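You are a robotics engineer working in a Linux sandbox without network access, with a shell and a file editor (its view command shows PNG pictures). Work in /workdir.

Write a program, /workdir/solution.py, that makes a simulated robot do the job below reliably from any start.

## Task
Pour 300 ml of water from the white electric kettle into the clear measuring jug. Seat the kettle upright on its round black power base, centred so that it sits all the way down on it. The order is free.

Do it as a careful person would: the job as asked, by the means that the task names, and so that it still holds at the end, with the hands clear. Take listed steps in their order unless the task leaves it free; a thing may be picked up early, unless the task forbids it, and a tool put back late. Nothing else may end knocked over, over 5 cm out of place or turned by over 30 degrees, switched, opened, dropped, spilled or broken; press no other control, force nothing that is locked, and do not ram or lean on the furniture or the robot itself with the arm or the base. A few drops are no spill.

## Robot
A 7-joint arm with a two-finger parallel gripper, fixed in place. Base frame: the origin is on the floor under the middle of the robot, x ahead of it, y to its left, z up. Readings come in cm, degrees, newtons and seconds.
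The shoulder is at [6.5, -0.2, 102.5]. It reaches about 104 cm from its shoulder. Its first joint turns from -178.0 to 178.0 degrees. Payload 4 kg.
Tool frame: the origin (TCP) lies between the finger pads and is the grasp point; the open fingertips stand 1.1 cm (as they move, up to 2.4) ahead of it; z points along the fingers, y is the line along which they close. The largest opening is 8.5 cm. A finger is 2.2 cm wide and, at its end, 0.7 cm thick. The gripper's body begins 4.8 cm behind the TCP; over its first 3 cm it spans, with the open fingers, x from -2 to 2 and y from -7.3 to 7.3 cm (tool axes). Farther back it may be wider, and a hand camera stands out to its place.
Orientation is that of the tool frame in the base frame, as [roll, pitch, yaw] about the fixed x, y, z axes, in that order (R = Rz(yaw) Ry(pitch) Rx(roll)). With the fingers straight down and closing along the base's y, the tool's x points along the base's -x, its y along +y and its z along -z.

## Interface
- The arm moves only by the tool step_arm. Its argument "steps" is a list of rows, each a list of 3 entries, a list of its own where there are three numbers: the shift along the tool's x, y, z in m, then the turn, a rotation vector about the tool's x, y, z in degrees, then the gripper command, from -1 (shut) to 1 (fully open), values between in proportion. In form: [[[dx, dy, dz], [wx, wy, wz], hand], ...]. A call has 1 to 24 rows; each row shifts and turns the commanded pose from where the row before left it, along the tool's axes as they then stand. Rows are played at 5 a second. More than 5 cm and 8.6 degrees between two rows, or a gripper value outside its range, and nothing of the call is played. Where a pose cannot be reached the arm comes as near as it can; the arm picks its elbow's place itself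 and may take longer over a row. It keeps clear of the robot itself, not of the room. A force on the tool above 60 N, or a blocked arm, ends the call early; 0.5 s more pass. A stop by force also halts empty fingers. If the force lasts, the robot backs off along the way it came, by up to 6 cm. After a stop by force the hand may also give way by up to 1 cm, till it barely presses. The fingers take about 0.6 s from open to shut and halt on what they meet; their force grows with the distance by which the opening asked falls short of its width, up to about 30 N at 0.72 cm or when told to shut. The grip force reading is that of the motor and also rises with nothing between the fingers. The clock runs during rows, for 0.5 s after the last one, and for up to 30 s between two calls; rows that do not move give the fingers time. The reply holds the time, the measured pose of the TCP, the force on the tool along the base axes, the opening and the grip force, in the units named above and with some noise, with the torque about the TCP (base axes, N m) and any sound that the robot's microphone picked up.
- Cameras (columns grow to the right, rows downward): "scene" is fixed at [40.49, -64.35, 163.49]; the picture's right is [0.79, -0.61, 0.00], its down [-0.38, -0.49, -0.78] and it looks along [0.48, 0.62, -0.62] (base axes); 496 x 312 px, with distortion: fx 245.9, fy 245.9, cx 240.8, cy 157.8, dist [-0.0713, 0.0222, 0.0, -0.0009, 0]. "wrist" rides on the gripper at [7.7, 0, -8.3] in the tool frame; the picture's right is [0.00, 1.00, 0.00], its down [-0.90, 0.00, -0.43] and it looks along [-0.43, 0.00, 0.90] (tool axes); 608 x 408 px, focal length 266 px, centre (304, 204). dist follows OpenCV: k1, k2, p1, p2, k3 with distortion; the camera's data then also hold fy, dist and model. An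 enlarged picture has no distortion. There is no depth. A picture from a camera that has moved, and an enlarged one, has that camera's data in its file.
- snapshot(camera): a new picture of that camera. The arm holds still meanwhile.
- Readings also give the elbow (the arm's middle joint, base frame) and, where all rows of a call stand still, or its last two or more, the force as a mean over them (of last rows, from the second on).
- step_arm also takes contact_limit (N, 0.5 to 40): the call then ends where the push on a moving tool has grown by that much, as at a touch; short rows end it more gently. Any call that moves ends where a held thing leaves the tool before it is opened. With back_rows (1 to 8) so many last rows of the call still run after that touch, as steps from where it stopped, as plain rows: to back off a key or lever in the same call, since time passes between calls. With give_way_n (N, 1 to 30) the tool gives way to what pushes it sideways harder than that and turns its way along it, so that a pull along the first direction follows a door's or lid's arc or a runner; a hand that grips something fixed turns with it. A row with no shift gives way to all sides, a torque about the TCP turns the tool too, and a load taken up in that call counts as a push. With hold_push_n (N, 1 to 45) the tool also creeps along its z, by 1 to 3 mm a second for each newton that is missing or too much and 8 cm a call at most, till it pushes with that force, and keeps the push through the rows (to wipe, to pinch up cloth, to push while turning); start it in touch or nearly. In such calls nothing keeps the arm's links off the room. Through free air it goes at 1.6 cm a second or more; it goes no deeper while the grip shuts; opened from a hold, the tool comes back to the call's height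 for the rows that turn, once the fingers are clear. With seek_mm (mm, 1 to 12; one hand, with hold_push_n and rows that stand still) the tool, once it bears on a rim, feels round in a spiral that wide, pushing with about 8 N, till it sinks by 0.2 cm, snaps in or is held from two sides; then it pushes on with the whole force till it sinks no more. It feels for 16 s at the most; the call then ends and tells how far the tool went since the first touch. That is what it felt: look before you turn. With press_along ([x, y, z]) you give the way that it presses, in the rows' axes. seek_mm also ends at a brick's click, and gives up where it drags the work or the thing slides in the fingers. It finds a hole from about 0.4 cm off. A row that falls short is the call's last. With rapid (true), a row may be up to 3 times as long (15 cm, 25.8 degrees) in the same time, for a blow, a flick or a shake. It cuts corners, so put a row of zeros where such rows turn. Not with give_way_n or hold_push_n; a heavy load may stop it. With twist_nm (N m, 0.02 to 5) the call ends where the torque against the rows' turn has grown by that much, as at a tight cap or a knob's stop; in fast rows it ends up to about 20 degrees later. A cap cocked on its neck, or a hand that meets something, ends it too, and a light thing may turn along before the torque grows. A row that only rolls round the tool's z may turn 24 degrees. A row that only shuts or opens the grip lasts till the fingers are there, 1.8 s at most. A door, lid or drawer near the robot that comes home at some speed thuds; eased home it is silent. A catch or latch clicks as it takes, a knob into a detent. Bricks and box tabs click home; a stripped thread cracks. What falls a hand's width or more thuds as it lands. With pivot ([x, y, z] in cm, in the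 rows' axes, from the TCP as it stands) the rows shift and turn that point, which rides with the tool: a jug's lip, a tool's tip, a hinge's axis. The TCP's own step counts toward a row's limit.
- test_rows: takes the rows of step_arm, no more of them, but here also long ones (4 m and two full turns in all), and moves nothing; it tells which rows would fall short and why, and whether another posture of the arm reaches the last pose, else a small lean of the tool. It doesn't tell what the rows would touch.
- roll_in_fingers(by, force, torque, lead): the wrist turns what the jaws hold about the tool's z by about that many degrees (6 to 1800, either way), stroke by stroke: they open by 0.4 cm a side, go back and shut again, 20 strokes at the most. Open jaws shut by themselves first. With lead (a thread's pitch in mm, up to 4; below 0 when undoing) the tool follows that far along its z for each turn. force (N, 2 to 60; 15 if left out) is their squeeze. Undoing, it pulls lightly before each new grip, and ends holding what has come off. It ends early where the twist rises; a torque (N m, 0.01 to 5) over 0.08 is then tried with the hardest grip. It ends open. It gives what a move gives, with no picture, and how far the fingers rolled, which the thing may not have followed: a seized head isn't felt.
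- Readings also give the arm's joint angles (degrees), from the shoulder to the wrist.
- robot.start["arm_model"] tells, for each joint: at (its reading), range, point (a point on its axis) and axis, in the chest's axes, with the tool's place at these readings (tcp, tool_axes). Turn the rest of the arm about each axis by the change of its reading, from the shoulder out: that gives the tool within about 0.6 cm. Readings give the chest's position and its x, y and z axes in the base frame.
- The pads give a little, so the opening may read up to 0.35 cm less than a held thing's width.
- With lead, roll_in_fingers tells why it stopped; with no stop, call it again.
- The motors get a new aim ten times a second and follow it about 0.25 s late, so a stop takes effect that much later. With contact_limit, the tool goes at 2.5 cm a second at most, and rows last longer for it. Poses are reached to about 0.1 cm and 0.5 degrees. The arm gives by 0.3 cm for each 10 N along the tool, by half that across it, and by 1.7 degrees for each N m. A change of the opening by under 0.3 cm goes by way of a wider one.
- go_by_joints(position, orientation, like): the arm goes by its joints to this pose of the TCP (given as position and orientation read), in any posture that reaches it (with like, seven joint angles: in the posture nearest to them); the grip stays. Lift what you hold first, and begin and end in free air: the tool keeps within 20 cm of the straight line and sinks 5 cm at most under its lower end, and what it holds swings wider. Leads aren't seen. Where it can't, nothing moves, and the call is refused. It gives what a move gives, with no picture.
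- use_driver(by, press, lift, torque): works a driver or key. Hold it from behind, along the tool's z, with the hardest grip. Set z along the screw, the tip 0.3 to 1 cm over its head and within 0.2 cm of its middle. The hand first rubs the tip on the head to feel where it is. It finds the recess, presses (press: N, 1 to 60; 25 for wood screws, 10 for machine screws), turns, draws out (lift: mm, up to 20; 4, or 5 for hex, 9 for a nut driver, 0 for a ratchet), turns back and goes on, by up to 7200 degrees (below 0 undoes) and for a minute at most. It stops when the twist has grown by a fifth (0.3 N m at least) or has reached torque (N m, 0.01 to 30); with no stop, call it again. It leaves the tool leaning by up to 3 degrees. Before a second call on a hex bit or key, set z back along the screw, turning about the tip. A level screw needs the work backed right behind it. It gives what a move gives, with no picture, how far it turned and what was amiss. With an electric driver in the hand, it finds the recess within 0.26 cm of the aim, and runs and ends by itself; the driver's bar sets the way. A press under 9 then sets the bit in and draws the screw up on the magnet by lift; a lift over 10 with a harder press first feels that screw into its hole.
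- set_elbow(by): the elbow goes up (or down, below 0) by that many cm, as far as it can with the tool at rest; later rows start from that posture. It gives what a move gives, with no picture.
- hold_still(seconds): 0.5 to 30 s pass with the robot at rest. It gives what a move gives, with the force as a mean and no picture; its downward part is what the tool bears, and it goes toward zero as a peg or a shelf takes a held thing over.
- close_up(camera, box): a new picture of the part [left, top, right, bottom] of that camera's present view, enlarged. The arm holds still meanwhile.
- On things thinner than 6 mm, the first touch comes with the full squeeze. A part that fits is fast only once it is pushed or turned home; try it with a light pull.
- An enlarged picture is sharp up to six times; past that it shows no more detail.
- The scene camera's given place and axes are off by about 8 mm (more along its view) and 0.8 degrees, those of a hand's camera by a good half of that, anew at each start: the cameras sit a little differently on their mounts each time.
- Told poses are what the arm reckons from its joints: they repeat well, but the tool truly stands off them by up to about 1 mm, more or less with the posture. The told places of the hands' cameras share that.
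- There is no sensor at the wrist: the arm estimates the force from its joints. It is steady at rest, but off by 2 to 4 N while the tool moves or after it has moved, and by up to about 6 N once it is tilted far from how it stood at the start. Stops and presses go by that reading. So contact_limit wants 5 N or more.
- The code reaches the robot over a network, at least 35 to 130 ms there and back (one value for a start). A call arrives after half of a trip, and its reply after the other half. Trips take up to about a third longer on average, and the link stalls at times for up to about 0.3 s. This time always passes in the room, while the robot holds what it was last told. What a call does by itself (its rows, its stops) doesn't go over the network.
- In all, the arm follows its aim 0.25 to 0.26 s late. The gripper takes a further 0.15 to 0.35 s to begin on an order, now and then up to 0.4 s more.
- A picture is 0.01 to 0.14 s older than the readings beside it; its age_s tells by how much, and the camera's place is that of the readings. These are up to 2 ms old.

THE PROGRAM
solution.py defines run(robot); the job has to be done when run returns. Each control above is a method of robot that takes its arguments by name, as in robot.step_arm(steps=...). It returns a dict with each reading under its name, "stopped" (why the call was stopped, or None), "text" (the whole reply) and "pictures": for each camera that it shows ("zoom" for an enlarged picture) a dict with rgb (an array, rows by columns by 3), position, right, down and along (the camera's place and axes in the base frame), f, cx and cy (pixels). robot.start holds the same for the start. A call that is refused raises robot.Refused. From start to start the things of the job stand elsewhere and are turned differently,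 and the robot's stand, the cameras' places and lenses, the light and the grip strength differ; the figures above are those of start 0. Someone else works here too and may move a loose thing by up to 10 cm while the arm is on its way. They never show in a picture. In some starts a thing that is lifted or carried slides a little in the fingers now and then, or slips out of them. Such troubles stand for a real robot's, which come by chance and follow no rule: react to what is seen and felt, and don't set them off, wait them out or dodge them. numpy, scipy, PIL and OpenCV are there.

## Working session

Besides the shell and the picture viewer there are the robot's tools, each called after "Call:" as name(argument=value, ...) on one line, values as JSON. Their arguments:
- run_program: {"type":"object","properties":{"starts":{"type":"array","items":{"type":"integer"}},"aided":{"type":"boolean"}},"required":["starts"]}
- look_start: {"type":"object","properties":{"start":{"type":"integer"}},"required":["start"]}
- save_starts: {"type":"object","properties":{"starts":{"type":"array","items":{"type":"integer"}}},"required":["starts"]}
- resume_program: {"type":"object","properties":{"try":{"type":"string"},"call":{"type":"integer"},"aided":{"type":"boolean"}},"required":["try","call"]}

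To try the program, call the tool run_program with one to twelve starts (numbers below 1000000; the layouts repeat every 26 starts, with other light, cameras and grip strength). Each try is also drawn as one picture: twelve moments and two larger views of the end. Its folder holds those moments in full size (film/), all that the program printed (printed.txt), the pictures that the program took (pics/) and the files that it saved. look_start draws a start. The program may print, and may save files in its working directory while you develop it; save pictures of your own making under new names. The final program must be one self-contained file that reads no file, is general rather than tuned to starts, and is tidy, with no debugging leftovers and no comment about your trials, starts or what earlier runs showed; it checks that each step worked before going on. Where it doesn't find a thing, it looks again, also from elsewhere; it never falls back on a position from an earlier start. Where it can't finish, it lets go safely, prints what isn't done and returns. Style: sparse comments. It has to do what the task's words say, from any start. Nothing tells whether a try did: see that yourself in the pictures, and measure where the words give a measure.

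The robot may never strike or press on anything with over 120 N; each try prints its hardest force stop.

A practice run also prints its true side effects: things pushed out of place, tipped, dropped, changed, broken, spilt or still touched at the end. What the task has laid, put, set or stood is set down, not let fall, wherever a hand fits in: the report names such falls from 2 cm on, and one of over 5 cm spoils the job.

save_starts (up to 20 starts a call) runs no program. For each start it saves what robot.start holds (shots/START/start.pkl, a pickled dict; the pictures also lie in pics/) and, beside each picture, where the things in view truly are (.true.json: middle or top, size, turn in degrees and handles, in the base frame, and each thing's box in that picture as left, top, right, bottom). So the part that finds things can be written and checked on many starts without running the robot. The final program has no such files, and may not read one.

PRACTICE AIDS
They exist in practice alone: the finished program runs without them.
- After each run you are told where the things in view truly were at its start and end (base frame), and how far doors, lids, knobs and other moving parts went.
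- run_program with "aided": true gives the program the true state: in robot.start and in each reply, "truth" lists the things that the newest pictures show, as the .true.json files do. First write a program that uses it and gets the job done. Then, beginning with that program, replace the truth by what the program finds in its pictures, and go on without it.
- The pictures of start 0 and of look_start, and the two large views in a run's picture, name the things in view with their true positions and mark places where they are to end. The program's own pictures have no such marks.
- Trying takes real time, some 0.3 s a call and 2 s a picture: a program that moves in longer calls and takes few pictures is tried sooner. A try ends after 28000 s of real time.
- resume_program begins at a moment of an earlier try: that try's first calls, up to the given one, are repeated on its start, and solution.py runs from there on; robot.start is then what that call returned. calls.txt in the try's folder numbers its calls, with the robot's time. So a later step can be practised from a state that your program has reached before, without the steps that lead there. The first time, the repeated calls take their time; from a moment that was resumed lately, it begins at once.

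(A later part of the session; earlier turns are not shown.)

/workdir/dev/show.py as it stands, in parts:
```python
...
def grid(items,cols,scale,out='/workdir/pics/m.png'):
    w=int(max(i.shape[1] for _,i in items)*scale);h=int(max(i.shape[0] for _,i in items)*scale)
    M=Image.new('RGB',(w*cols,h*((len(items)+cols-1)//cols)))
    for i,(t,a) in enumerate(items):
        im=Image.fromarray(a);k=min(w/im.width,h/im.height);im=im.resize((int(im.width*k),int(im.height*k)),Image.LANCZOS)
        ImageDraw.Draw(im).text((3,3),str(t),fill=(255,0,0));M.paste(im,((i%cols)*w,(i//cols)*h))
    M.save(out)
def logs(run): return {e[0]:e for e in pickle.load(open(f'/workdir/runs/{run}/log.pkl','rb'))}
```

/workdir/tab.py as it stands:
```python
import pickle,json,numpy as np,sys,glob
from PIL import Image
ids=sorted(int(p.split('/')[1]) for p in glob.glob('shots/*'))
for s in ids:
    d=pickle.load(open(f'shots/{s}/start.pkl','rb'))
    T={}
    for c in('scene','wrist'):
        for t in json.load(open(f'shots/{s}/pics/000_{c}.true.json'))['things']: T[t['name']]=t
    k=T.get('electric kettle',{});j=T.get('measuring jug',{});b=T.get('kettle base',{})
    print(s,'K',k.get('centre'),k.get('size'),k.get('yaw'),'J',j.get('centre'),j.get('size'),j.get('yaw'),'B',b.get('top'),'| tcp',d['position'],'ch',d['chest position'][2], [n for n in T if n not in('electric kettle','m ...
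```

Call:
run_program(starts=[23,4,0], aided=true)

```text
start 23: the program ran to its end; ended at 87 s after 45 calls; force stops 0; side effects: none; picture: runs/014_start23/film.png
truly, at the start (base frame, cm): electric kettle middle [58.7, -7.4, 97.8], turned -95.0 degrees; measuring jug middle [36.9, -36.2, 95.2], turned 27.0 degrees; kettle base top [76.2, -50.3, 89.7], turned -129.0 degrees; kettle lid middle [59.0, -4.6, 107.9], turned to -0.0 degrees (shut 0.0, open 82.0); kettle switch middle [48.9, -8.9, 90.2], turned to -0.0 degrees (shut 0.0, open 14.0); dish cloth middle [28.0, -51.0, 89.4], its own corners [[29.1, -46.9, 88.1], [22.4, -48.3, 88.1], [28.0, -61.2, 88.1], [42.8, -49.7, 88.1]], 30% lying open
truly, at the end (base frame, cm): electric kettle middle [63.5, -10.7, 97.8], turned -115.0 degrees; measuring jug middle [36.9, -36.2, 95.2], turned 27.0 degrees; kettle base top [76.2, -50.3, 89.7], turned -129.0 degrees; kettle lid middle [64.7, -8.2, 107.9], turned to -0.0 degrees (shut 0.0, open 82.0); kettle switch middle [53.7, -8.9, 90.2], turned to 0.0 degrees (shut 0.0, open 14.0); teaspoon middle [74.6, -18.7, 88.7], turned -127.0 degrees; top drawer middle [64.6, -18.6, 76.6], slid to 0.0 (shut 0.0, open 47.5); tumbler middle [84.6, -27.3, 95.0], turned -135.0 degrees; tumbler middle [91.3, -20.6, 95.0], turned -135.0 degrees; dish brush middle [90.3, -2.6, 90.0], turned -136.0 degrees; kettle base middle [76.2, -50.3, 89.1], turned -129.0 degrees; kitchen scale tare button middle [45.9, -57.2, 89.9], slid to -0.0 (shut 0.0, open 0.2)
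truly, parts that move: kettle lid turns from 0 (shut) to 82 (open) degrees: -0 at the start, -0 to -0 on the way, -0 at the end; kettle switch turns from 0 (shut) to 14 (open) degrees: -0 at the start, -0 to -0 on the way, 0 at the end; top drawer slides from 0 (shut) to 475 (open) mm: 0 at the start, 0 to 0 on the way, 0 at the end; kitchen scale tare button slides from 0 (shut) to 2 (open) mm: -0 at the start, -0 to -0 on the way, -0 at the end; second drawer slides from 0 (shut) to 475 (open) mm: 0 at the start, 0 to 0 on the way, 0 at the end
42 12.5 0 True
shut 17.3 F -0.82 w 2.45 20.1 K [58.7, -7.6, 97.8] -95.0 0
up 22.7 F -13.42 w 3.81 20.3 K [58.5, -9.4, 101.1] -96.0 23
52 11.6 0 True
shut 38.3 F 3.32 w 2.45 20.0 K [61.7, -8.8, 97.8] -113.0 0
up 43.4 F -13.41 w 3.47 20.1 K [60.5, -9.3, 102.3] -107.0 14
42 12.5 0.7 True
shut 57.1 F 1.58 w 2.39 20.8 K [61.4, -9.2, 97.8] -111.0 0
up 62.1 F -13.18 w 3.47 18.8 K [59.7, -10.0, 101.9] -104.0 16
52 11.6 -0.7 True
shut 76.2 F 1.42 w 2.39 21.1 K [60.9, -9.5, 97.8] -108.0 0
up 80.8 F -7.39 w 2.73 20.6 K [62.5, -11.5, 100.8] -119.0 22

start 4: the program ran to its end; ended at 83 s after 45 calls; force stops 0; side effects: none; picture: runs/014_start4/film.png
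truly, at the start (base frame, cm): electric kettle middle [29.4, 39.0, 97.8], turned -88.0 degrees; measuring jug middle [31.0, 3.7, 95.2], turned -57.0 degrees; kettle base top [71.3, 14.3, 89.7], turned -96.0 degrees; kettle lid middle [29.4, 41.8, 107.9], turned to -0.0 degrees (shut 0.0, open 82.0); kettle switch middle [19.9, 36.2, 90.2], turned to -0.0 degrees (shut 0.0, open 14.0)
truly, at the end (base frame, cm): electric kettle middle [36.1, 36.6, 97.8], turned -120.0 degrees; measuring jug middle [31.0, 3.7, 95.2], turned -57.0 degrees; kettle base top [71.3, 14.3, 89.7], turned -96.0 degrees; kettle lid middle [37.6, 39.0, 107.9], turned to -0.0 degrees (shut 0.0, open 82.0); kettle switch middle [26.6, 39.3, 90.2], turned to 0.0 degrees (shut 0.0, open 14.0); teaspoon middle [51.0, 34.5, 88.7], turned -82.0 degrees; top drawer middle [43.8, 27.5, 76.6], slid to 0.0 (shut 0.0, open 47.5); dish brush middle [50.7, 57.0, 90.0], turned -91.0 degrees; tumbler middle [64.2, 35.5, 95.0], turned -90.0 degrees; tumbler middle [64.2, 45.0, 95.0], turned -90.0 degrees
truly, parts that move: kettle lid turns from 0 (shut) to 82 (open) degrees: -0 at the start, -0 to -0 on the way, -0 at the end; kettle switch turns from 0 (shut) to 14 (open) degrees: -0 at the start, -0 to -0 on the way, 0 at the end; top drawer slides from 0 (shut) to 475 (open) mm: 0 at the start, 0 to 0 on the way, 0 at the end; second drawer slides from 0 (shut) to 475 (open) mm: 0 at the start, 0 to 0 on the way, 0 at the end
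42 12.5 0 True
shut 17.2 F 1.32 w 2.43 22.1 K [29.4, 38.8, 97.8] -88.0 0
up 22.0 F -14.12 w 3.51 22.7 K [29.2, 37.4, 101.8] -87.0 18
52 11.6 0 True
shut 35.9 F 0.28 w 2.43 22.5 K [31.1, 38.4, 97.8] -97.0 0
up 40.5 F -14.49 w 3.32 22.5 K [30.1, 37.8, 102.7] -92.0 12
42 12.5 0.7 True
shut 53.9 F 1.36 w 2.4 21.7 K [30.8, 38.1, 97.8] -95.0 0
up 58.5 F -13.32 w 3.43 19.5 K [29.4, 37.0, 102.2] -88.0 15
52 11.6 -0.7 True
shut 71.8 F 2.31 w 2.4 23.2 K [30.6, 37.9, 97.8] -95.0 0
up 76.5 F -6.84 w 2.65 23.4 K [34.6, 35.7, 100.9] -119.0 23

start 0: the program ran to its end; ended at 91 s after 45 calls; force stops 0; side effects: none; picture: runs/014_start0/film.png
truly, at the start (base frame, cm): electric kettle middle [36.1, 23.8, 97.8], turned 27.0 degrees; measuring jug middle [41.1, -1.8, 95.2], turned 111.0 degrees; kettle base top [84.4, 7.7, 89.7], turned -79.0 degrees; kettle lid middle [33.6, 22.6, 107.9], turned to -0.0 degrees (shut 0.0, open 82.0); kettle switch middle [42.6, 16.2, 90.2], turned to -0.0 degrees (shut 0.0, open 14.0)
truly, at the end (base frame, cm): electric kettle middle [35.8, 30.6, 97.8], turned 22.0 degrees; measuring jug middle [41.1, -1.8, 95.2], turned 111.0 degrees; kettle base top [84.4, 7.7, 89.7], turned -79.0 degrees; kettle lid middle [33.2, 29.6, 107.9], turned to -0.0 degrees (shut 0.0, open 82.0); kettle switch middle [41.7, 22.6, 90.2], turned to 0.0 degrees (shut 0.0, open 14.0); teaspoon middle [56.0, 29.5, 88.7], turned -82.0 degrees; tumbler middle [69.2, 30.5, 95.0], turned -90.0 degrees; top drawer middle [48.8, 22.5, 76.6], slid to 0.0 (shut 0.0, open 47.5); dish brush middle [55.7, 52.0, 90.0], turned -91.0 degrees; tumbler middle [69.2, 40.0, 95.0], turned -90.0 degrees; dish rack middle [77.5, 44.0, 94.3], turned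 -90.0 degrees
truly, parts that move: kettle lid turns from 0 (shut) to 82 (open) degrees: -0 at the start, -0 to -0 on the way, -0 at the end; kettle switch turns from 0 (shut) to 14 (open) degrees: -0 at the start, -0 to -0 on the way, 0 at the end; top drawer slides from 0 (shut) to 475 (open) mm: 0 at the start, 0 to 0 on the way, 0 at the end; second drawer slides from 0 (shut) to 475 (open) mm: 0 at the start, 0 to 0 on the way, 0 at the end
42 12.5 0 True
shut 21.4 F 1.41 w 2.4 29.6 K [36.3, 23.8, 97.8] 27.0 0
up 26.3 F -12.94 w 3.04 30.1 K [37.3, 23.8, 103.0] 29.0 11
52 11.6 0 True
shut 41.0 F 1.88 w 2.4 29.6 K [36.4, 24.3, 97.8] 24.0 0
up 45.9 F -12.89 w 3.0 26.7 K [37.2, 23.7, 103.6] 28.0 6
42 12.5 0.7 True
shut 60.1 F 1.94 w 2.4 29.1 K [37.0, 24.0, 97.8] 27.0 0
up 64.9 F -7.96 w 2.56 29.8 K [36.5, 27.9, 99.8] 12.0 13
52 11.6 -0.7 True
shut 79.7 F 0.96 w 2.36 29.6 K [35.5, 29.1, 97.8] 11.0 1
up 84.9 F 1.49 w 0.0 21.6 K [36.3, 30.7, 97.8] 24.0 0
```

```bash
cd /workdir; ls; ls dev; cat dev/p0_head.py dev/p1_kin.py dev/p2_arm.py dev/dbg.py
```

```text
dev
pics
runs
shots
solution.py
start0
tab.py
dbg.py
e1.py
e2.py
e3.py
e4.py
e5.py
e6.py
e7.py
e8.py
lib0.py
mont.py
p0_head.py
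p1_kin.py
p2_arm.py
show.py
t1.py
t2.py
vis0.py
"""Pour 300 ml from the kettle into the measuring jug, then seat the kettle on its base.

Lengths are in cm and angles in degrees, in the robot's base frame.
"""
import cv2
import numpy as np
from scipy.optimize import least_squares
from scipy.spatial.transform import Rotation

UP = np.array([0.0, 0.0, 1.0])
COUNTER = 88.0


class Trouble(Exception):
    """A step did not work."""


def turn(vector):
    return Rotation.from_rotvec(vector, degrees=True).as_matrix()


def turn_of(matrix):
    return Rotation.from_matrix(matrix).as_rotvec(degrees=True)


def level_dir(angle):
    a = np.radians(angle)
    return np.stack([np.cos(a), np.sin(a), np.zeros_like(a)], -1)


def bearing(vector):
    return np.degrees(np.arctan2(vector[1], vector[0]))


def wrap(angle):
    return (angle + 180) % 360 - 180


def pose(position, axes=np.eye(3)):
    out = np.eye(4)
    out[:3, :3], out[:3, 3] = axes, position
    return out


def apply(frame, points):
    return np.asarray(points) @ frame[:3, :3].T + frame[:3, 3]


def shifted(frame, by):
    return pose(frame[:3, 3] + by, frame[:3, :3])


def tool_axes(heading, dip):
    """Fingers point along heading, dip degrees below level, the camera on top."""
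    return turn(heading * UP) @ turn([0, 90 + dip, 0]) @ turn(180 * UP)


def between(a, b, count):
    """count poses on the straight way from a to b, the last being b."""
    t = np.arange(1, count + 1)[:, None] / count
    out = np.tile(np.eye(4), (count, 1, 1))
    out[:, :3, :3] = a[:3, :3] @ turn(t * turn_of(a[:3, :3].T @ b[:3, :3]))
    out[:, :3, 3] = a[:3, 3] + t * (b[:3, 3] - a[:3, 3])
    return out


def densify(start, stops, cm, degrees):
    out = []
    for stop in stops:
        shift = np.linalg.norm(stop[:3, 3] - start[:3, 3])
        angle = np.linalg.norm(turn_of(start[:3, :3].T @ stop[:3, :3]))
        out.extend(between(start, stop, int(np.ceil(max(shift / cm, angle / degrees, 0.01) - 1e-6))))
        start = stop
    return out


class Kinematics:
    """The arm's model; every method works on many postures at once."""

    def __init__(self, start):
        model = start["arm_model"]
        chest = pose(start["chest position"], np.array(start["chest axes"]).T)
        self.at = np.array(model["at"])
        self.low, self.high = np.array(model["range"]).T
        self.points = apply(chest, model["point"])
        self.axes = np.array(model["axis"]) @ chest[:3, :3].T
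        self.axes /= np.linalg.norm(self.axes, axis=1, keepdims=True)
        self.tool = chest @ pose(model["tcp"], turn(turn_of(np.array(model["tool_axes"]).T)))
        self.cross = np.cross(np.eye(3), self.axes[:, None])
        self.shoulder = self.points[1]

    def forward(self, q):
        """Tool poses, and the joints' points and axes."""
        angle = np.radians(q - self.at)[..., None, None]
        steps = np.eye(3) + np.sin(angle) * self.cross + (1 - np.cos(angle)) * (self.cross @ self.cross)
        frame = np.tile(np.eye(4), (len(q), 1, 1))
        points, axes = np.empty((2, len(q), 7, 3))
        for i in range(7):
            points[:, i] = frame[:, :3, :3] @ self.points[i] + frame[:, :3, 3]
            axes[:, i] = frame[:, :3, :3] @ self.axes[i]
            frame[:, :3, :3] = frame[:, :3, :3] @ steps[:, i]
            frame[:, :3, 3] = points[:, i] - frame[:, :3, :3] @ self.points[i]
        return frame @ self.tool, points, axes

    def solve(self, goals, q, rounds):
        """The least joint motion that reaches the goals, and whether it got there."""
        for _ in range(rounds):
            now, points, axes = self.forward(q)
            spin = Rotation.from_matrix(goals[..., :3, :3] @ now[:, :3, :3].transpose(0, 2, 1)).as_rotvec()
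            error = np.c_[(goals[..., :3, 3] - now[:, :3, 3]) / 30, spin]
            size = np.linalg.norm(error, axis=1)
            error *= np.minimum(1, 0.5 / (size + 1e-9))[:, None]
            jac = np.concatenate([np.cross(axes, now[:, None, :3, 3] - points) / 30, axes], 2)
            gain = np.linalg.solve(jac.transpose(0, 2, 1) @ jac + 1e-3 * np.eye(6), error[..., None])
            q = q + np.degrees(jac @ gain)[..., 0]
        return q, size < 0.02

    def margin(self, q):
        """Degrees left to the nearest joint limit; a nearly straight elbow counts as one."""
        room = np.minimum(q - self.low, self.high - q)
        room[..., 3] = np.minimum(2 * (self.high[3] - q[..., 3]), q[..., 3] - 15)
        return room.min(-1)

    def postures(self, goal, now):
        """Elbow-up postures for one pose, with the wrist either way round."""
        wrist = goal[:3, 3] - 31 * goal[:3, 2] - self.shoulder
        seeds = [now] + [[-bearing(wrist) * -self.axes[0, 2] + swing, 10, swing, 90, a, b, 0]
                         for swing in (-50, -20, 0, 20, 50) for a in (-90, 0, 90) for b in (-60, 60)]
        q, ok = self.solve(goal, np.array(seeds, float), 25)
        q = q[ok]
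        q = wrap(np.r_[q, q * [1, 1, 1, 1, 1, -1, 1] + [0, 0, 0, 0, 180, 0, 180]])
        elbow = self.forward(q)[1][:, 3]
        return q[(self.margin(q) > 3) & (elbow[:, 2] > self.shoulder[2] + 15)]


class Arm:
    """Moves the tool to absolute poses and keeps track of the commanded one."""

    def __init__(self, robot):
        self.robot = robot
        self.kin = Kinematics(robot.start)
        self.reply = robot.start
        self.aim = self.measured()
        self.grip = 1.0

    def measured(self):
        axes = Rotation.from_euler("xyz", self.reply["orientation"], degrees=True).as_matrix()
        return pose(self.reply["position"], axes)

    def joints(self):
        return np.array(self.reply["joint angles"], float)

    def rows(self, poses):
        rows, before = [], self.aim
        for after in poses:
            step = np.linalg.inv(before) @ after
            rows.append([(step[:3, 3] / 100).tolist(), turn_of(step[:3, :3]).tolist(), self.grip])
            before = after
        return rows

    def follow(self, stops, cm=4.0, degrees=8.0, settle=0, **options):
        """Go through the stops at so much a row; False if the way was cut short."""
        poses = densify(self.aim, stops, cm, degrees)
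        poses += poses[-1:] * settle
        for i in range(0, len(poses), 24):
            part = poses[i:i + 24]
            self.reply = self.robot.step_arm(steps=self.rows(part), **options)
            if self.reply["stopped"] or "out of reach" in self.reply["text"]:
                self.aim = self.measured()
                return False
            self.aim = part[-1]
        return True

    def reachable(self, stops):
        return "every row is in reach" in self.robot.test_rows(steps=self.rows(stops))["text"]

    def fingers(self, opening):
        self.grip = float(np.clip(opening / 4.25 - 1, -1, 1))
        self.reply = self.robot.step_arm(steps=self.rows([self.aim]))

    def travel(self, goal, q=None):
        """Take the empty hand to a pose in free air, by joints where rows cannot get there."""
        now = self.joints()
        if q is None:
            options = self.kin.postures(goal, now)
            if not len(options):
                return False
            q = options[np.argmin(np.abs(options - now).sum(1) - 3 * np.minimum(self.kin.margin(options), 30))]
        count = int(np.clip(np.abs(q - now).max() / 20 + 1, 1, 22))
        way = self.kin.forward(np.linspace(now, q, count + 1)[1:])[0]
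        way[-1] = goal
        way[:, 2, 3] = np.maximum(way[:, 2, 3], min(self.aim[2, 3], goal[2, 3]))
        if self.reachable(way) and self.follow(way) and np.abs(self.joints() - q).max() < 60:
            return True
        try:
            angles = Rotation.from_matrix(goal[:3, :3]).as_euler("xyz", degrees=True)
            self.reply = self.robot.go_by_joints(position=goal[:3, 3].tolist(), orientation=angles.tolist(),
                                                 like=q.tolist())
        except self.robot.Refused:
            return False
        self.aim = self.measured()
        return not self.reply["stopped"]

import pickle, time
def things(d):
    out={}
    for t in d['truth']: out.setdefault(t['name'],{}).update(t)
    return out
def kettle_truth(d):
    k=things(d)['electric kettle']
    c=np.array(k['centre'])-3.15*level_dir(k['yaw']); c[2]=k['foot_top_z'][0]
    return c,k['yaw']
def jug_truth(d):
    k=things(d)['measuring jug']
    c=np.array(k['centre'])-1.4*level_dir(k['yaw']); c[2]=88
    return c,k['yaw']
def rep(A,tag,sec=0.5):
    r=A.robot.hold_still(seconds=sec); A.reply=r
    k=things(r).get('electric kettle',{}) if 'truth' in r else {}
    print(tag,r['t'],'F',r['mean force'][2],'w',r['width'],r['grasp_force'],'K',k.get('centre'),k.get('yaw'),k.get('tilt'))
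    return r
```

```bash
cd /workdir; cat dev/e8.py; cat dev/e6.py; cat dev/vis0.py dev/show.py; python3 tab.py | head -40
```

```text
def run(robot):
    A=Arm(robot)
    for dip,gz,deep in ((42,12.5,0),(52,11.6,0),(42,12.5,0.7),(52,11.6,-0.7)):
        c,yaw=kettle_truth(A.reply); b=bearing(c-[6,0,0])
        s=1 if abs(wrap(yaw+90-b))<90 else -1
        g=pose(c+12.55*level_dir(yaw)+gz*UP,tool_axes(yaw+90*s,dip)); g=shifted(g,deep*g[:3,2])
        if A.grip==1:
            A.travel(pose([40,8,136],tool_axes(5,52)))
            A.travel(shifted(g,-8*g[:3,2]+10*UP))
        A.grip=0.3
        A.follow([shifted(g,-7*g[:3,2])]); print(dip,gz,deep,A.follow([g],cm=1.5,contact_limit=8))
        A.fingers(0); rep(A,'shut')
        A.follow([shifted(g,7*UP)],cm=0.7); rep(A,'up',1.5)
        if deep==0: robot.snapshot(camera='wrist'); robot.snapshot(camera='scene')
        A.follow([g],cm=0.6); A.fingers(5.5); A.follow([shifted(g,-7*g[:3,2])],cm=1.5)
def kframe(yaw,tilt):
    return rz(yaw)@Rot.from_euler('y',-tilt,degrees=True).as_matrix()
def run(robot):
    A=Arm(robot); K=Kin(robot.start); Z=np.array([0,0,1.])
    c,yaw,u=kettle_truth(A.last)
    j=things(A.last)['measuring jug']; a=np.radians(j['yaw']); J=np.array(j['centre'])-1.6*np.array([np.cos(a),np.sin(a),0])
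    G=tool_at(90,42); gp=np.array([12.5,0,12.5]); lip=np.array([-8,0,19.6])
    Rk=kframe(yaw,0); R=Rk@G; g=c+Rk@gp
    A.move(g-R[:,2]*10+Z*14,tool_at(yaw+90,55))
    A.move(g-R[:,2]*7,R); A.hand(0.3)
    A.move(g,R,v=1.0,contact_limit=8); g=A.p.copy()
    rep(A,'open'); A.hand(-1); rep(A,'shut')
    A.move(g+Z*2,v=0.5); A.move(g+Z*7,v=0.7); rep(A,'up')
    def put(L,yaw,tilt,**k):
        Rk=kframe(yaw,tilt); A.move(L+Rk@(gp-lip),Rk@G,**k)
    y=-50; u=kframe(y,0)[:,0]
    put(np.array([42,20,126.]),-10,0,v=1.5,w=3)
    L=np.r_[J[:2],0]+2*u
    put(L+Z*126,y,0,v=1.5,w=3); rep(A,'over')
    put(L+5*u+Z*116,y,15,v=1.0,w=2); rep(A,'15')
    put(L+Z*108,y,30,v=1.0,w=2); rep(A,'30')
    put(L+Z*106.5,y,70,v=1,w=2)
    for t in range(72,92,2):
        put(L+Z*106.5,y,t,v=0.5,w=1)
        F=[A.last['force'][2]]
        for i in range(8): F.append(robot.hold_still(seconds=0.5)['mean force'][2])
        r=rep(A,str(t),0.5); print('   ',F,{k:v for k,v in things(r)['measuring jug'].items() if k not in('size','handles','name','box','foot_top_z','centre','yaw','tilt')},[k for k in r if k not in robot.start])
        if t%4==0: robot.close_up(camera='scene',box=[170,160,290,260])
    robot.snapshot(camera='wrist')
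    put(L+Z*108,y,30,v=1.0,w=2); rep(A,'30')
    put(L+5*u+Z*116,y,15,v=1.0,w=2); rep(A,'15')
    put(L+Z*126,y,0,v=1.5,w=3); rep(A,'over')
    put(np.array([42,20,126.]),-10,0,v=1.5,w=3)
    A.move(g+Z*5,R,v=1.5,w=3);rep(A,'up'); A.move(g,R,v=.5);rep(A,'down'); A.hand(0.3); A.move(g-R[:,2]*9,R)
    robot.close_up(camera='scene',box=[170,170,260,270])
    A.move([45,20,120],tool_at(60,60))
    for e,d,z in((60,6,114),(30,10,104)):
        A.move(np.r_[J[:2],z]-d*kframe(50,0)[:,0],tool_at(50,e)); robot.close_up(camera='wrist',box=[190,70,420,300])
import numpy as np, json, cv2
from PIL import Image
def load(f):
    c=json.load(open(f.replace('.png','.json'))); c['rgb']=np.array(Image.open(f).convert('RGB')); return c
def project(c,P):
    d=np.asarray(P,float)-c['position']; z=d@np.array(c['along']); x=d@np.array(c['right'])/z; y=d@np.array(c['down'])/z
    if 'dist' in c:
        k1,k2,p1,p2,k3=c['dist']; r=x*x+y*y; g=1+r*(k1+r*(k2+r*k3))
        x,y=x*g+2*p1*x*y+p2*(r+2*x*x),y*g+p1*(r+2*y*y)+2*p2*x*y
    return np.stack([c['cx']+c['f']*x,c['cy']+c.get('fy',c['f'])*y],-1)
def rect(c,o,a,b,ar,br,ppc=30,grid=True):
    A,B=np.meshgrid(np.arange(ar[0],ar[1],1/ppc),np.arange(br[1],br[0],-1/ppc))
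    uv=(project(c,np.array(o)+A[...,None]*np.array(a)+B[...,None]*np.array(b))-0.5).astype(np.float32)
    im=cv2.remap(c['rgb'],uv[...,0],uv[...,1],cv2.INTER_CUBIC)
    im=(255*(im/255.)**0.7).astype(np.uint8)
    if grid:
        ov=im.copy()
        for x in range(int(ar[0]),int(ar[1])+1):
            X=int((x-ar[0])*ppc); cv2.line(ov,(X,0),(X,im.shape[0]),(255,0,0) if x%5==0 else (0,200,255),1)
            if x%5==0: cv2.putText(im,str(x),(X+2,12),0,.45,(255,0,0),1);cv2.putText(ov,str(x),(X+2,12),0,.45,(255,0,0),1)
        for y in range(int(br[0]),int(br[1])+1):
            Y=int((br[1]-y)*ppc); cv2.line(ov,(0,Y),(im.shape[1],Y),(255,0,0) if y%5==0 else (0,200,255),1)
            if y%5==0: cv2.putText(im,str(y),(2,Y-2),0,.45,(255,0,0),1);cv2.putText(ov,str(y),(2,Y-2),0,.45,(255,0,0),1)
        im=cv2.addWeighted(im,.65,ov,.35,0)
    return im
import pickle,sys,numpy as np
from PIL import Image,ImageDraw
def grid(items,cols,scale,out='/workdir/pics/m.png'):
    w=int(max(i.shape[1] for _,i in items)*scale);h=int(max(i.shape[0] for _,i in items)*scale)
    M=Image.new('RGB',(w*cols,h*((len(items)+cols-1)//cols)))
    for i,(t,a) in enumerate(items):
        im=Image.fromarray(a);k=min(w/im.width,h/im.height);im=im.resize((int(im.width*k),int(im.height*k)),Image.LANCZOS)
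        ImageDraw.Draw(im).text((3,3),str(t),fill=(255,0,0));M.paste(im,((i%cols)*w,(i//cols)*h))
    M.save(out)
def logs(run): return {e[0]:e for e in pickle.load(open(f'/workdir/runs/{run}/log.pkl','rb'))}
0 K [36.1, 23.8, 97.8] [21.9, 15.6, 19.6] 27.0 J [41.1, -1.8, 95.2] [17.3, 12.0, 14.5] 111.0 B [84.4, 7.7, 89.7] | tcp [23.07, 29.69, 123.59] ch 102.47 []
1 K [30.7, 28.4, 97.8] [21.9, 15.6, 19.6] 118.0 J [30.9, 1.5, 95.2] [17.3, 12.0, 14.5] 166.0 B [68.8, 21.4, 89.7] | tcp [39.89, 22.89, 123.64] ch 102.48 ['teaspoon', 'tumbler']
2 K [34.3, 33.0, 97.8] [21.9, 15.6, 19.6] 15.0 J [32.9, 3.4, 95.2] [17.3, 12.0, 14.5] 11.0 B [81.8, 17.2, 89.7] | tcp [36.84, 7.54, 123.61] ch 102.47 ['dish cloth', 'kitchen scale tare button']
3 K [44.1, 40.2, 97.8] [21.9, 15.6, 19.6] -162.0 J [39.2, 15.9, 95.2] [17.3, 12.0, 14.5] -24.0 B [84.0, 25.0, 89.7] | tcp [32.73, 32.32, 123.65] ch 102.48 []
4 K [29.4, 39.0, 97.8] [21.9, 15.6, 19.6] -88.0 J [31.0, 3.7, 95.2] [17.3, 12.0, 14.5] -57.0 B [71.3, 14.3, 89.7] | tcp [10.75, 36.01, 126.45] ch 102.49 []
5 K [33.1, 16.2, 97.8] [21.9, 15.6, 19.6] -22.0 J [37.0, -6.7, 95.2] [17.3, 12.0, 14.5] 8.0 B [73.2, 17.3, 89.7] | tcp [37.28, -4.8, 123.57] ch 102.47 ['dish cloth', 'kitchen scale tare button']
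6 K [45.3, -3.2, 97.8] [21.9, 15.6, 19.6] -142.0 J [24.2, -19.7, 95.2] [17.3, 12.0, 14.5] 1.0 B [69.2, -47.9, 89.7] | tcp [15.67, -34.27, 123.56] ch 102.49 ['dish cloth', 'kitchen scale tare button', 'teapot lid']
7 K [33.0, 35.0, 97.8] [21.9, 15.6, 19.6] 116.0 J [37.3, 3.6, 95.2] [17.3, 12.0, 14.5] 93.0 B [80.1, 21.0, 89.7] | tcp [36.73, 7.88, 125.89] ch 102.47 ['dish cloth', 'kitchen scale tare button']
8 K [35.7, 31.6, 97.8] [21.9, 15.6, 19.6] 115.0 J [44.6, 6.2, 95.2] [17.3, 12.0, 14.5] -155.0 B [78.8, 17.7, 89.7] | tcp [36.89, 7.47, 123.57] ch 102.47 ['dish cloth']
9 K [32.6, 35.0, 97.8] [21.9, 15.6, 19.6] -81.0 J [36.6, 4.2, 95.2] [17.3, 12.0, 14.5] 157.0 B [76.2, 26.3, 89.7] | tcp [36.79, 24.8, 123.62] ch 102.48 ['teaspoon']
10 K [35.8, 35.6, 97.8] [21.9, 15.6, 19.6] 175.0 J [40.0, 15.3, 95.2] [17.3, 12.0, 14.5] 178.0 B [77.8, 29.6, 89.7] | tcp [37.62, 1.76, 123.63] ch 102.46 ['dish cloth', 'kitchen scale tare button', 'teapot lid']
11 K [33.1, 45.5, 97.8] [21.9, 15.6, 19.6] 134.0 J [35.3, 14.7, 95.2] [17.3, 12.0, 14.5] 17.0 B [74.0, 30.0, 89.7] | tcp [18.17, 32.85, 123.56] ch 102.48 []
12 K [41.2, 44.7, 97.8] [21.9, 15.6, 19.6] 12.0 J [45.4, 1.5, 95.2] [17.3, 12.0, 14.5] 72.0 B [90.2, 13.2, 91.0] | tcp [33.46, 31.52, 123.64] ch 102.48 []
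13 K [38.8, 29.5, 97.8] [21.9, 15.6, 19.6] -41.0 J [37.9, -3.1, 95.2] [17.3, 12.0, 14.5] -122.0 B [79.0, 15.0, 89.7] | tcp [17.86, 33.1, 123.59] ch 102.49 []
14 K [37.4, 21.6, 97.8] [21.9, 15.6, 19.6] -119.0 J [31.4, -5.9, 95.2] [17.3, 12.0, 14.5] 81.0 B [82.4, 15.4, 89.7] | tcp [35.59, 12.11, 123.58] ch 102.47 []
15 K [32.9, 25.9, 97.8] [21.9, 15.6, 19.6] -120.0 J [33.3, -5.5, 95.2] [17.3, 12.0, 14.5] -14.0 B [66.8, 12.8, 89.7] | tcp [34.42, -15.2, 126.29] ch 102.48 ['dish cloth', 'kitchen scale tare button']
16 K [36.5, 44.5, 97.8] [21.9, 15.6, 19.6] 3.0 J [42.0, 6.8, 95.2] [17.3, 12.0, 14.5] -60.0 B [71.5, 19.5, 89.7] | tcp [42.72, 16.88, 123.59] ch 102.48 ['teaspoon']
17 K [30.4, 29.2, 97.8] [21.9, 15.6, 19.6] 87.0 J [29.6, 2.1, 95.2] [17.3, 12.0, 14.5] -159.0 B [71.4, 20.3, 89.7] | tcp [35.28, 13.14, 126.86] ch 102.47 []
18 K [47.0, 24.8, 97.8] [21.9, 15.6, 19.6] -90.0 J [48.0, 3.5, 95.2] [17.3, 12.0, 14.5] -90.0 B [84.0, 20.0, 89.7] | tcp [37.16, 6.0, 123.52] ch 102.48 ['dish cloth']
19 K [34.4, 22.3, 97.8] [21.9, 15.6, 19.6] -90.0 J [31.8, -7.6, 95.2] [17.3, 12.0, 14.5] 162.0 B [82.7, 0.8, 90.0] | tcp [35.45, -12.62, 123.59] ch 102.47 ['dish cloth', 'kitchen scale tare button']
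20 K [37.0, 25.9, 97.8] [21.9, 15.6, 19.6] 175.0 J [40.2, -3.9, 95.2] [17.3, 12.0, 14.5] -174.0 B [87.1, 8.5, 90.6] | tcp [36.13, -10.52, 123.61] ch 102.48 ['dish cloth', 'kitchen scale tare button']
21 K [27.9, 34.6, 97.8] [21.9, 15.6, 19.6] 93.0 J [30.2, 7.0, 95.2] [17.3, 12.0, 14.5] 112.0 B [74.0, 20.0, 89.7] | tcp [37.37, 4.22, 123.62] ch 102.47 ['dish cloth', 'kitchen scale tare button']
22 K [34.4, 44.5, 97.8] [21.9, 15.6, 19.6] -9.0 J [44.8, 13.7, 95.2] [17.3, 12.0, 14.5] -98.0 B [80.2, 30.3, 89.7] | tcp [11.67, 35.76, 126.67] ch 102.48 []
23 K [58.7, -7.4, 97.8] [21.9, 15.6, 19.6] -95.0 J [36.9, -36.2, 95.2] [17.3, 12.0, 14.5] 27.0 B [76.2, -50.3, 89.7] | tcp [28.2, -24.87, 123.61] ch 102.47 ['dish cloth']
24 K [32.3, 42.9, 97.8] [21.9, 15.6, 19.6] -84.0 J [36.3, 6.1, 95.2] [17.3, 12.0, 14.5] -116.0 B [82.5, 26.9, 89.7] | tcp [37.2, -5.52, 123.58] ch 102.47 ['dish cloth', 'kitchen scale tare button', 'teapot lid', 'teapot']
25 K [41.8, 16.9, 97.8] [21.9, 15.6, 19.6] 101.0 J [34.6, -9.7, 95.2] [17.3, 12.0, 14.5] 56.0 B [72.1, 13.9, 89.7] | tcp [37.44, 4.19, 123.56] ch 102.45 ['dish cloth']
26 K [36.1, 23.8, 97.8] [21.9, 15.6, 19.6] 26.0 J [41.1, -1.8, 95.2] [17.3, 12.0, 14.5] 111.0 B [84.4, 7.7, 89.7] | tcp [18.61, 32.67, 123.6] ch 102.49 []
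27 K [30.7, 28.4, 97.8] [21.9, 15.6, 19.6] 118.0 J [30.9, 1.5, 95.2] [17.3, 12.0, 14.5] 166.0 B [68.8, 21.4, 89.7] | tcp [37.53, -2.88, 123.62] ch 102.47 ['dish cloth', 'kitchen scale tare button', 'teapot lid']
28 K [34.3, 33.0, 97.8] [21.9, 15.6, 19.6] 15.0 J [32.9, 3.4, 95.2] [17.3, 12.0, 14.5] 11.0 B [81.8, 17.2, 89.7] | tcp [39.57, 23.43, 123.57] ch 102.48 ['teaspoon', 'tumbler']
29 K [44.1, 40.2, 97.8] [21.9, 15.6, 19.6] -162.0 J [39.2, 15.9, 95.2] [17.3, 12.0, 14.5] -24.0 B [84.0, 25.0, 89.7] | tcp [30.7, 21.72, 123.59] ch 102.46 []
30 K [29.4, 39.0, 97.8] [21.9, 15.6, 19.6] -88.0 J [31.0, 3.7, 95.2] [17.3, 12.0, 14.5] -57.0 B [71.3, 14.3, 89.7] | tcp [19.08, 32.42, 123.61] ch 102.48 []
31 K [33.1, 16.2, 97.8] [21.9, 15.6, 19.6] -23.0 J [37.0, -6.7, 95.2] [17.3, 12.0, 14.5] 8.0 B [73.2, 17.3, 89.7] | tcp [37.55, -2.43, 123.63] ch 102.47 ['dish cloth', 'kitchen scale tare button']
32 K [45.3, -3.2, 97.8] [21.9, 15.6, 19.6] -142.0 J [24.2, -19.7, 95.2] [17.3, 12.0, 14.5] 1.0 B [69.2, -47.9, 89.7] | tcp [34.9, 14.2, 127.58] ch 102.49 []
33 K [33.0, 35.0, 97.8] [21.9, 15.6, 19.6] 116.0 J [37.3, 3.6, 95.2] [17.3, 12.0, 14.5] 93.0 B [80.1, 21.0, 89.7] | tcp [36.38, 9.79, 123.6] ch 102.48 ['dish cloth', 'kitchen scale tare button']
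34 K [35.7, 31.6, 97.8] [21.9, 15.6, 19.6] 115.0 J [44.6, 6.2, 95.2] [17.3, 12.0, 14.5] -155.0 B [78.8, 17.7, 89.7] | tcp [37.51, 3.26, 123.61] ch 102.47 ['dish cloth', 'kitchen scale tare button']
35 K [32.6, 35.0, 97.8] [21.9, 15.6, 19.6] -81.0 J [36.6, 4.2, 95.2] [17.3, 12.0, 14.5] 157.0 B [76.2, 26.3, 89.7] | tcp [36.75, -8.09, 123.61] ch 102.48 ['dish cloth', 'kitchen scale tare button', 'teapot lid', 'teapot']
36 K [35.8, 35.6, 97.8] [21.9, 15.6, 19.6] 175.0 J [40.0, 15.3, 95.2] [17.3, 12.0, 14.5] 178.0 B [77.8, 29.6, 89.7] | tcp [30.92, 34.02, 123.59] ch 102.46 ['teaspoon']
37 K [33.1, 45.6, 97.8] [21.9, 15.6, 19.6] 134.0 J [35.3, 14.7, 95.2] [17.3, 12.0, 14.5] 17.0 B [74.0, 30.0, 89.7] | tcp [42.15, 18.35, 123.67] ch 102.48 ['kitchen scale tare button', 'dish cloth', 'kitchen scale']
38 K [41.2, 44.7, 97.8] [21.9, 15.6, 19.6] 12.0 J [45.4, 1.5, 95.2] [17.3, 12.0, 14.5] 72.0 B [90.2, 13.2, 91.0] | tcp [38.97, 24.45, 123.6] ch 102.47 ['teaspoon']
39 K [38.8, 29.6, 97.8] [21.9, 15.6, 19.6] -40.0 J [37.9, -3.1, 95.2] [17.3, 12.0, 14.5] -122.0 B [79.0, 15.0, 89.7] | tcp [37.64, 1.32, 123.6] ch 102.5 ['dish cloth', 'kitchen scale tare button']
```

View /workdir/start0/pics/000_scene.png

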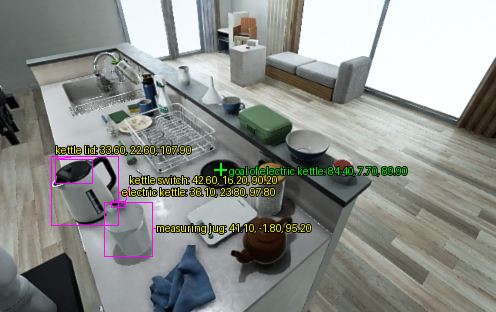

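```bash
cd /workdir; ls runs; cat dev/e7.py; cat shots/0/pics/000_scene.true.json | head -c 2500; cd dev; python3 -c "
from show import *
L=logs('013_start0')
grid([(k,v[1]['rgb']) for k,v in L.items()],4,0.62)
"
```

```text
003_start0
004_start22
005_start5
006_start18
007_start3
008_start3
009_start23
010_start12
011_start12
012_start12
013_start0
013_start10
013_start12
013_start19
013_start20
013_start23
013_start4
013_start6
014_start0
014_start23
014_start4
def run(robot):
    A=Arm(robot); log=[]
    def shot(tag,target=None,rad=0):
        r=robot.snapshot(camera='wrist'); p=r['pictures']['wrist']
        log.append((tag,p,A.reply['position'],A.reply['orientation'],A.reply['joint angles'],r['truth'],A.reply['width']))
        print(tag,A.reply['t'],A.reply['joint angles'])
        if target is not None:
            d=np.array(target)-p['position'];z=d@p['along'];x=p['cx']+p['f']*(d@p['right'])/z;y=p['cy']+p['f']*(d@p['down'])/z;h=rad*p['f']/z
            r=robot.close_up(camera='wrist',box=[float(max(0,x-1.49*h)),float(max(0,y-h)),float(min(608,x+1.49*h)),float(min(408,y+h))])
            log.append((tag+'z',r['pictures']['zoom'],A.reply['position'],A.reply['orientation'],A.reply['joint angles'],r['truth'],A.reply['width']))
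    def cam(pos,heading,dip):
        R=tool_axes(heading,dip); return pose(np.array(pos)-R@[7.7,0,-8.3],R)
    try:
        print(A.travel(pose([40,8,136],tool_axes(5,52)))); shot('over')
        c,yaw=kettle_truth(A.reply); J,_=jug_truth(A.reply); B=np.array(things(A.reply)['kettle base']['top'])
        b=bearing(B-[6,0,0])+10
        print(A.travel(cam(B-22*level_dir(b)+32*UP,b,42))); shot('base',B,14)
        b=bearing(J-[6,0,0])-55
        print(A.travel(cam(J-28*level_dir(b)+42*UP,b,42))); shot('jug',J+7*UP,12)
        b=bearing(c-[6,0,0])
        print(A.travel(cam(c-5*level_dir(b)+55*UP,b,55))); shot('kettle',c+15*UP,16)
        s=1 if abs(wrap(yaw+90-b))<90 else -1
        g=pose(c+12.5*level_dir(yaw)+12.5*UP,tool_axes(yaw+90*s,45))
        print(A.travel(shifted(g,-6*g[:3,2]+14*UP-4*level_dir(yaw)))); shot('pre1')
        print(A.follow([shifted(g,-8*g[:3,2]+2*UP)])); shot('pre2')
        A.fingers(5.5); A.fingers(5.5); shot('pre3')
        A.fingers(0); print(A.reply['grasp_force'],A.reply['width'])
    finally:
        pickle.dump(log,open('log.pkl','wb'))
{"time_s": 0.0, "things": [{"name": "electric kettle", "centre": [36.1, 23.8, 97.8], "size": [21.9, 15.6, 19.6], "yaw": 27.0, "tilt": 0, "foot_top_z": [88.0, 107.6], "handles": [[44.5, 28.0, 99.3]], "box": [51, 156, 118, 225]}, {"name": "measuring jug", "centre": [41.1, -1.8, 95.2], "size": [17.3, 12.0, 14.5], "yaw": 111.0, "tilt": 0, "foot_top_z": [88.0, 102.5], "handles": [[38.2, 5.7, 96.0]], "box": [104, 202, 152, 256]}, {"name": "kettle base", "top": [84.4, 7.7, 89.7], "size": [2.0, 2.0], "yaw": -79.0}, {"name": "kettle lid", "centre": [33.6, 22.6, 107.9], "handles": [[32.1, 21.8, 110.2]], "moves": "turns", "axis": [-0.45, 0.89, 0.0], "pivot": [38.8, 25.1, 107.9], "now": -0.0, "shut_open": [0.0, 82.0],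 "box": [55, 159, 92, 183]}, {"name": "kettle switch", "centre": [42.6, 16.2, 90.2], "handles": [[43.0, 16.0, 90.6]], "moves": "turns", "axis": [0.55, 0.83, 0.0], "pivot": [39.3, 18.4, 90.2], "now": -0.0, "shut_open": [0.0, 14.0], "box": [111, 201, 125, 207]}]}
```

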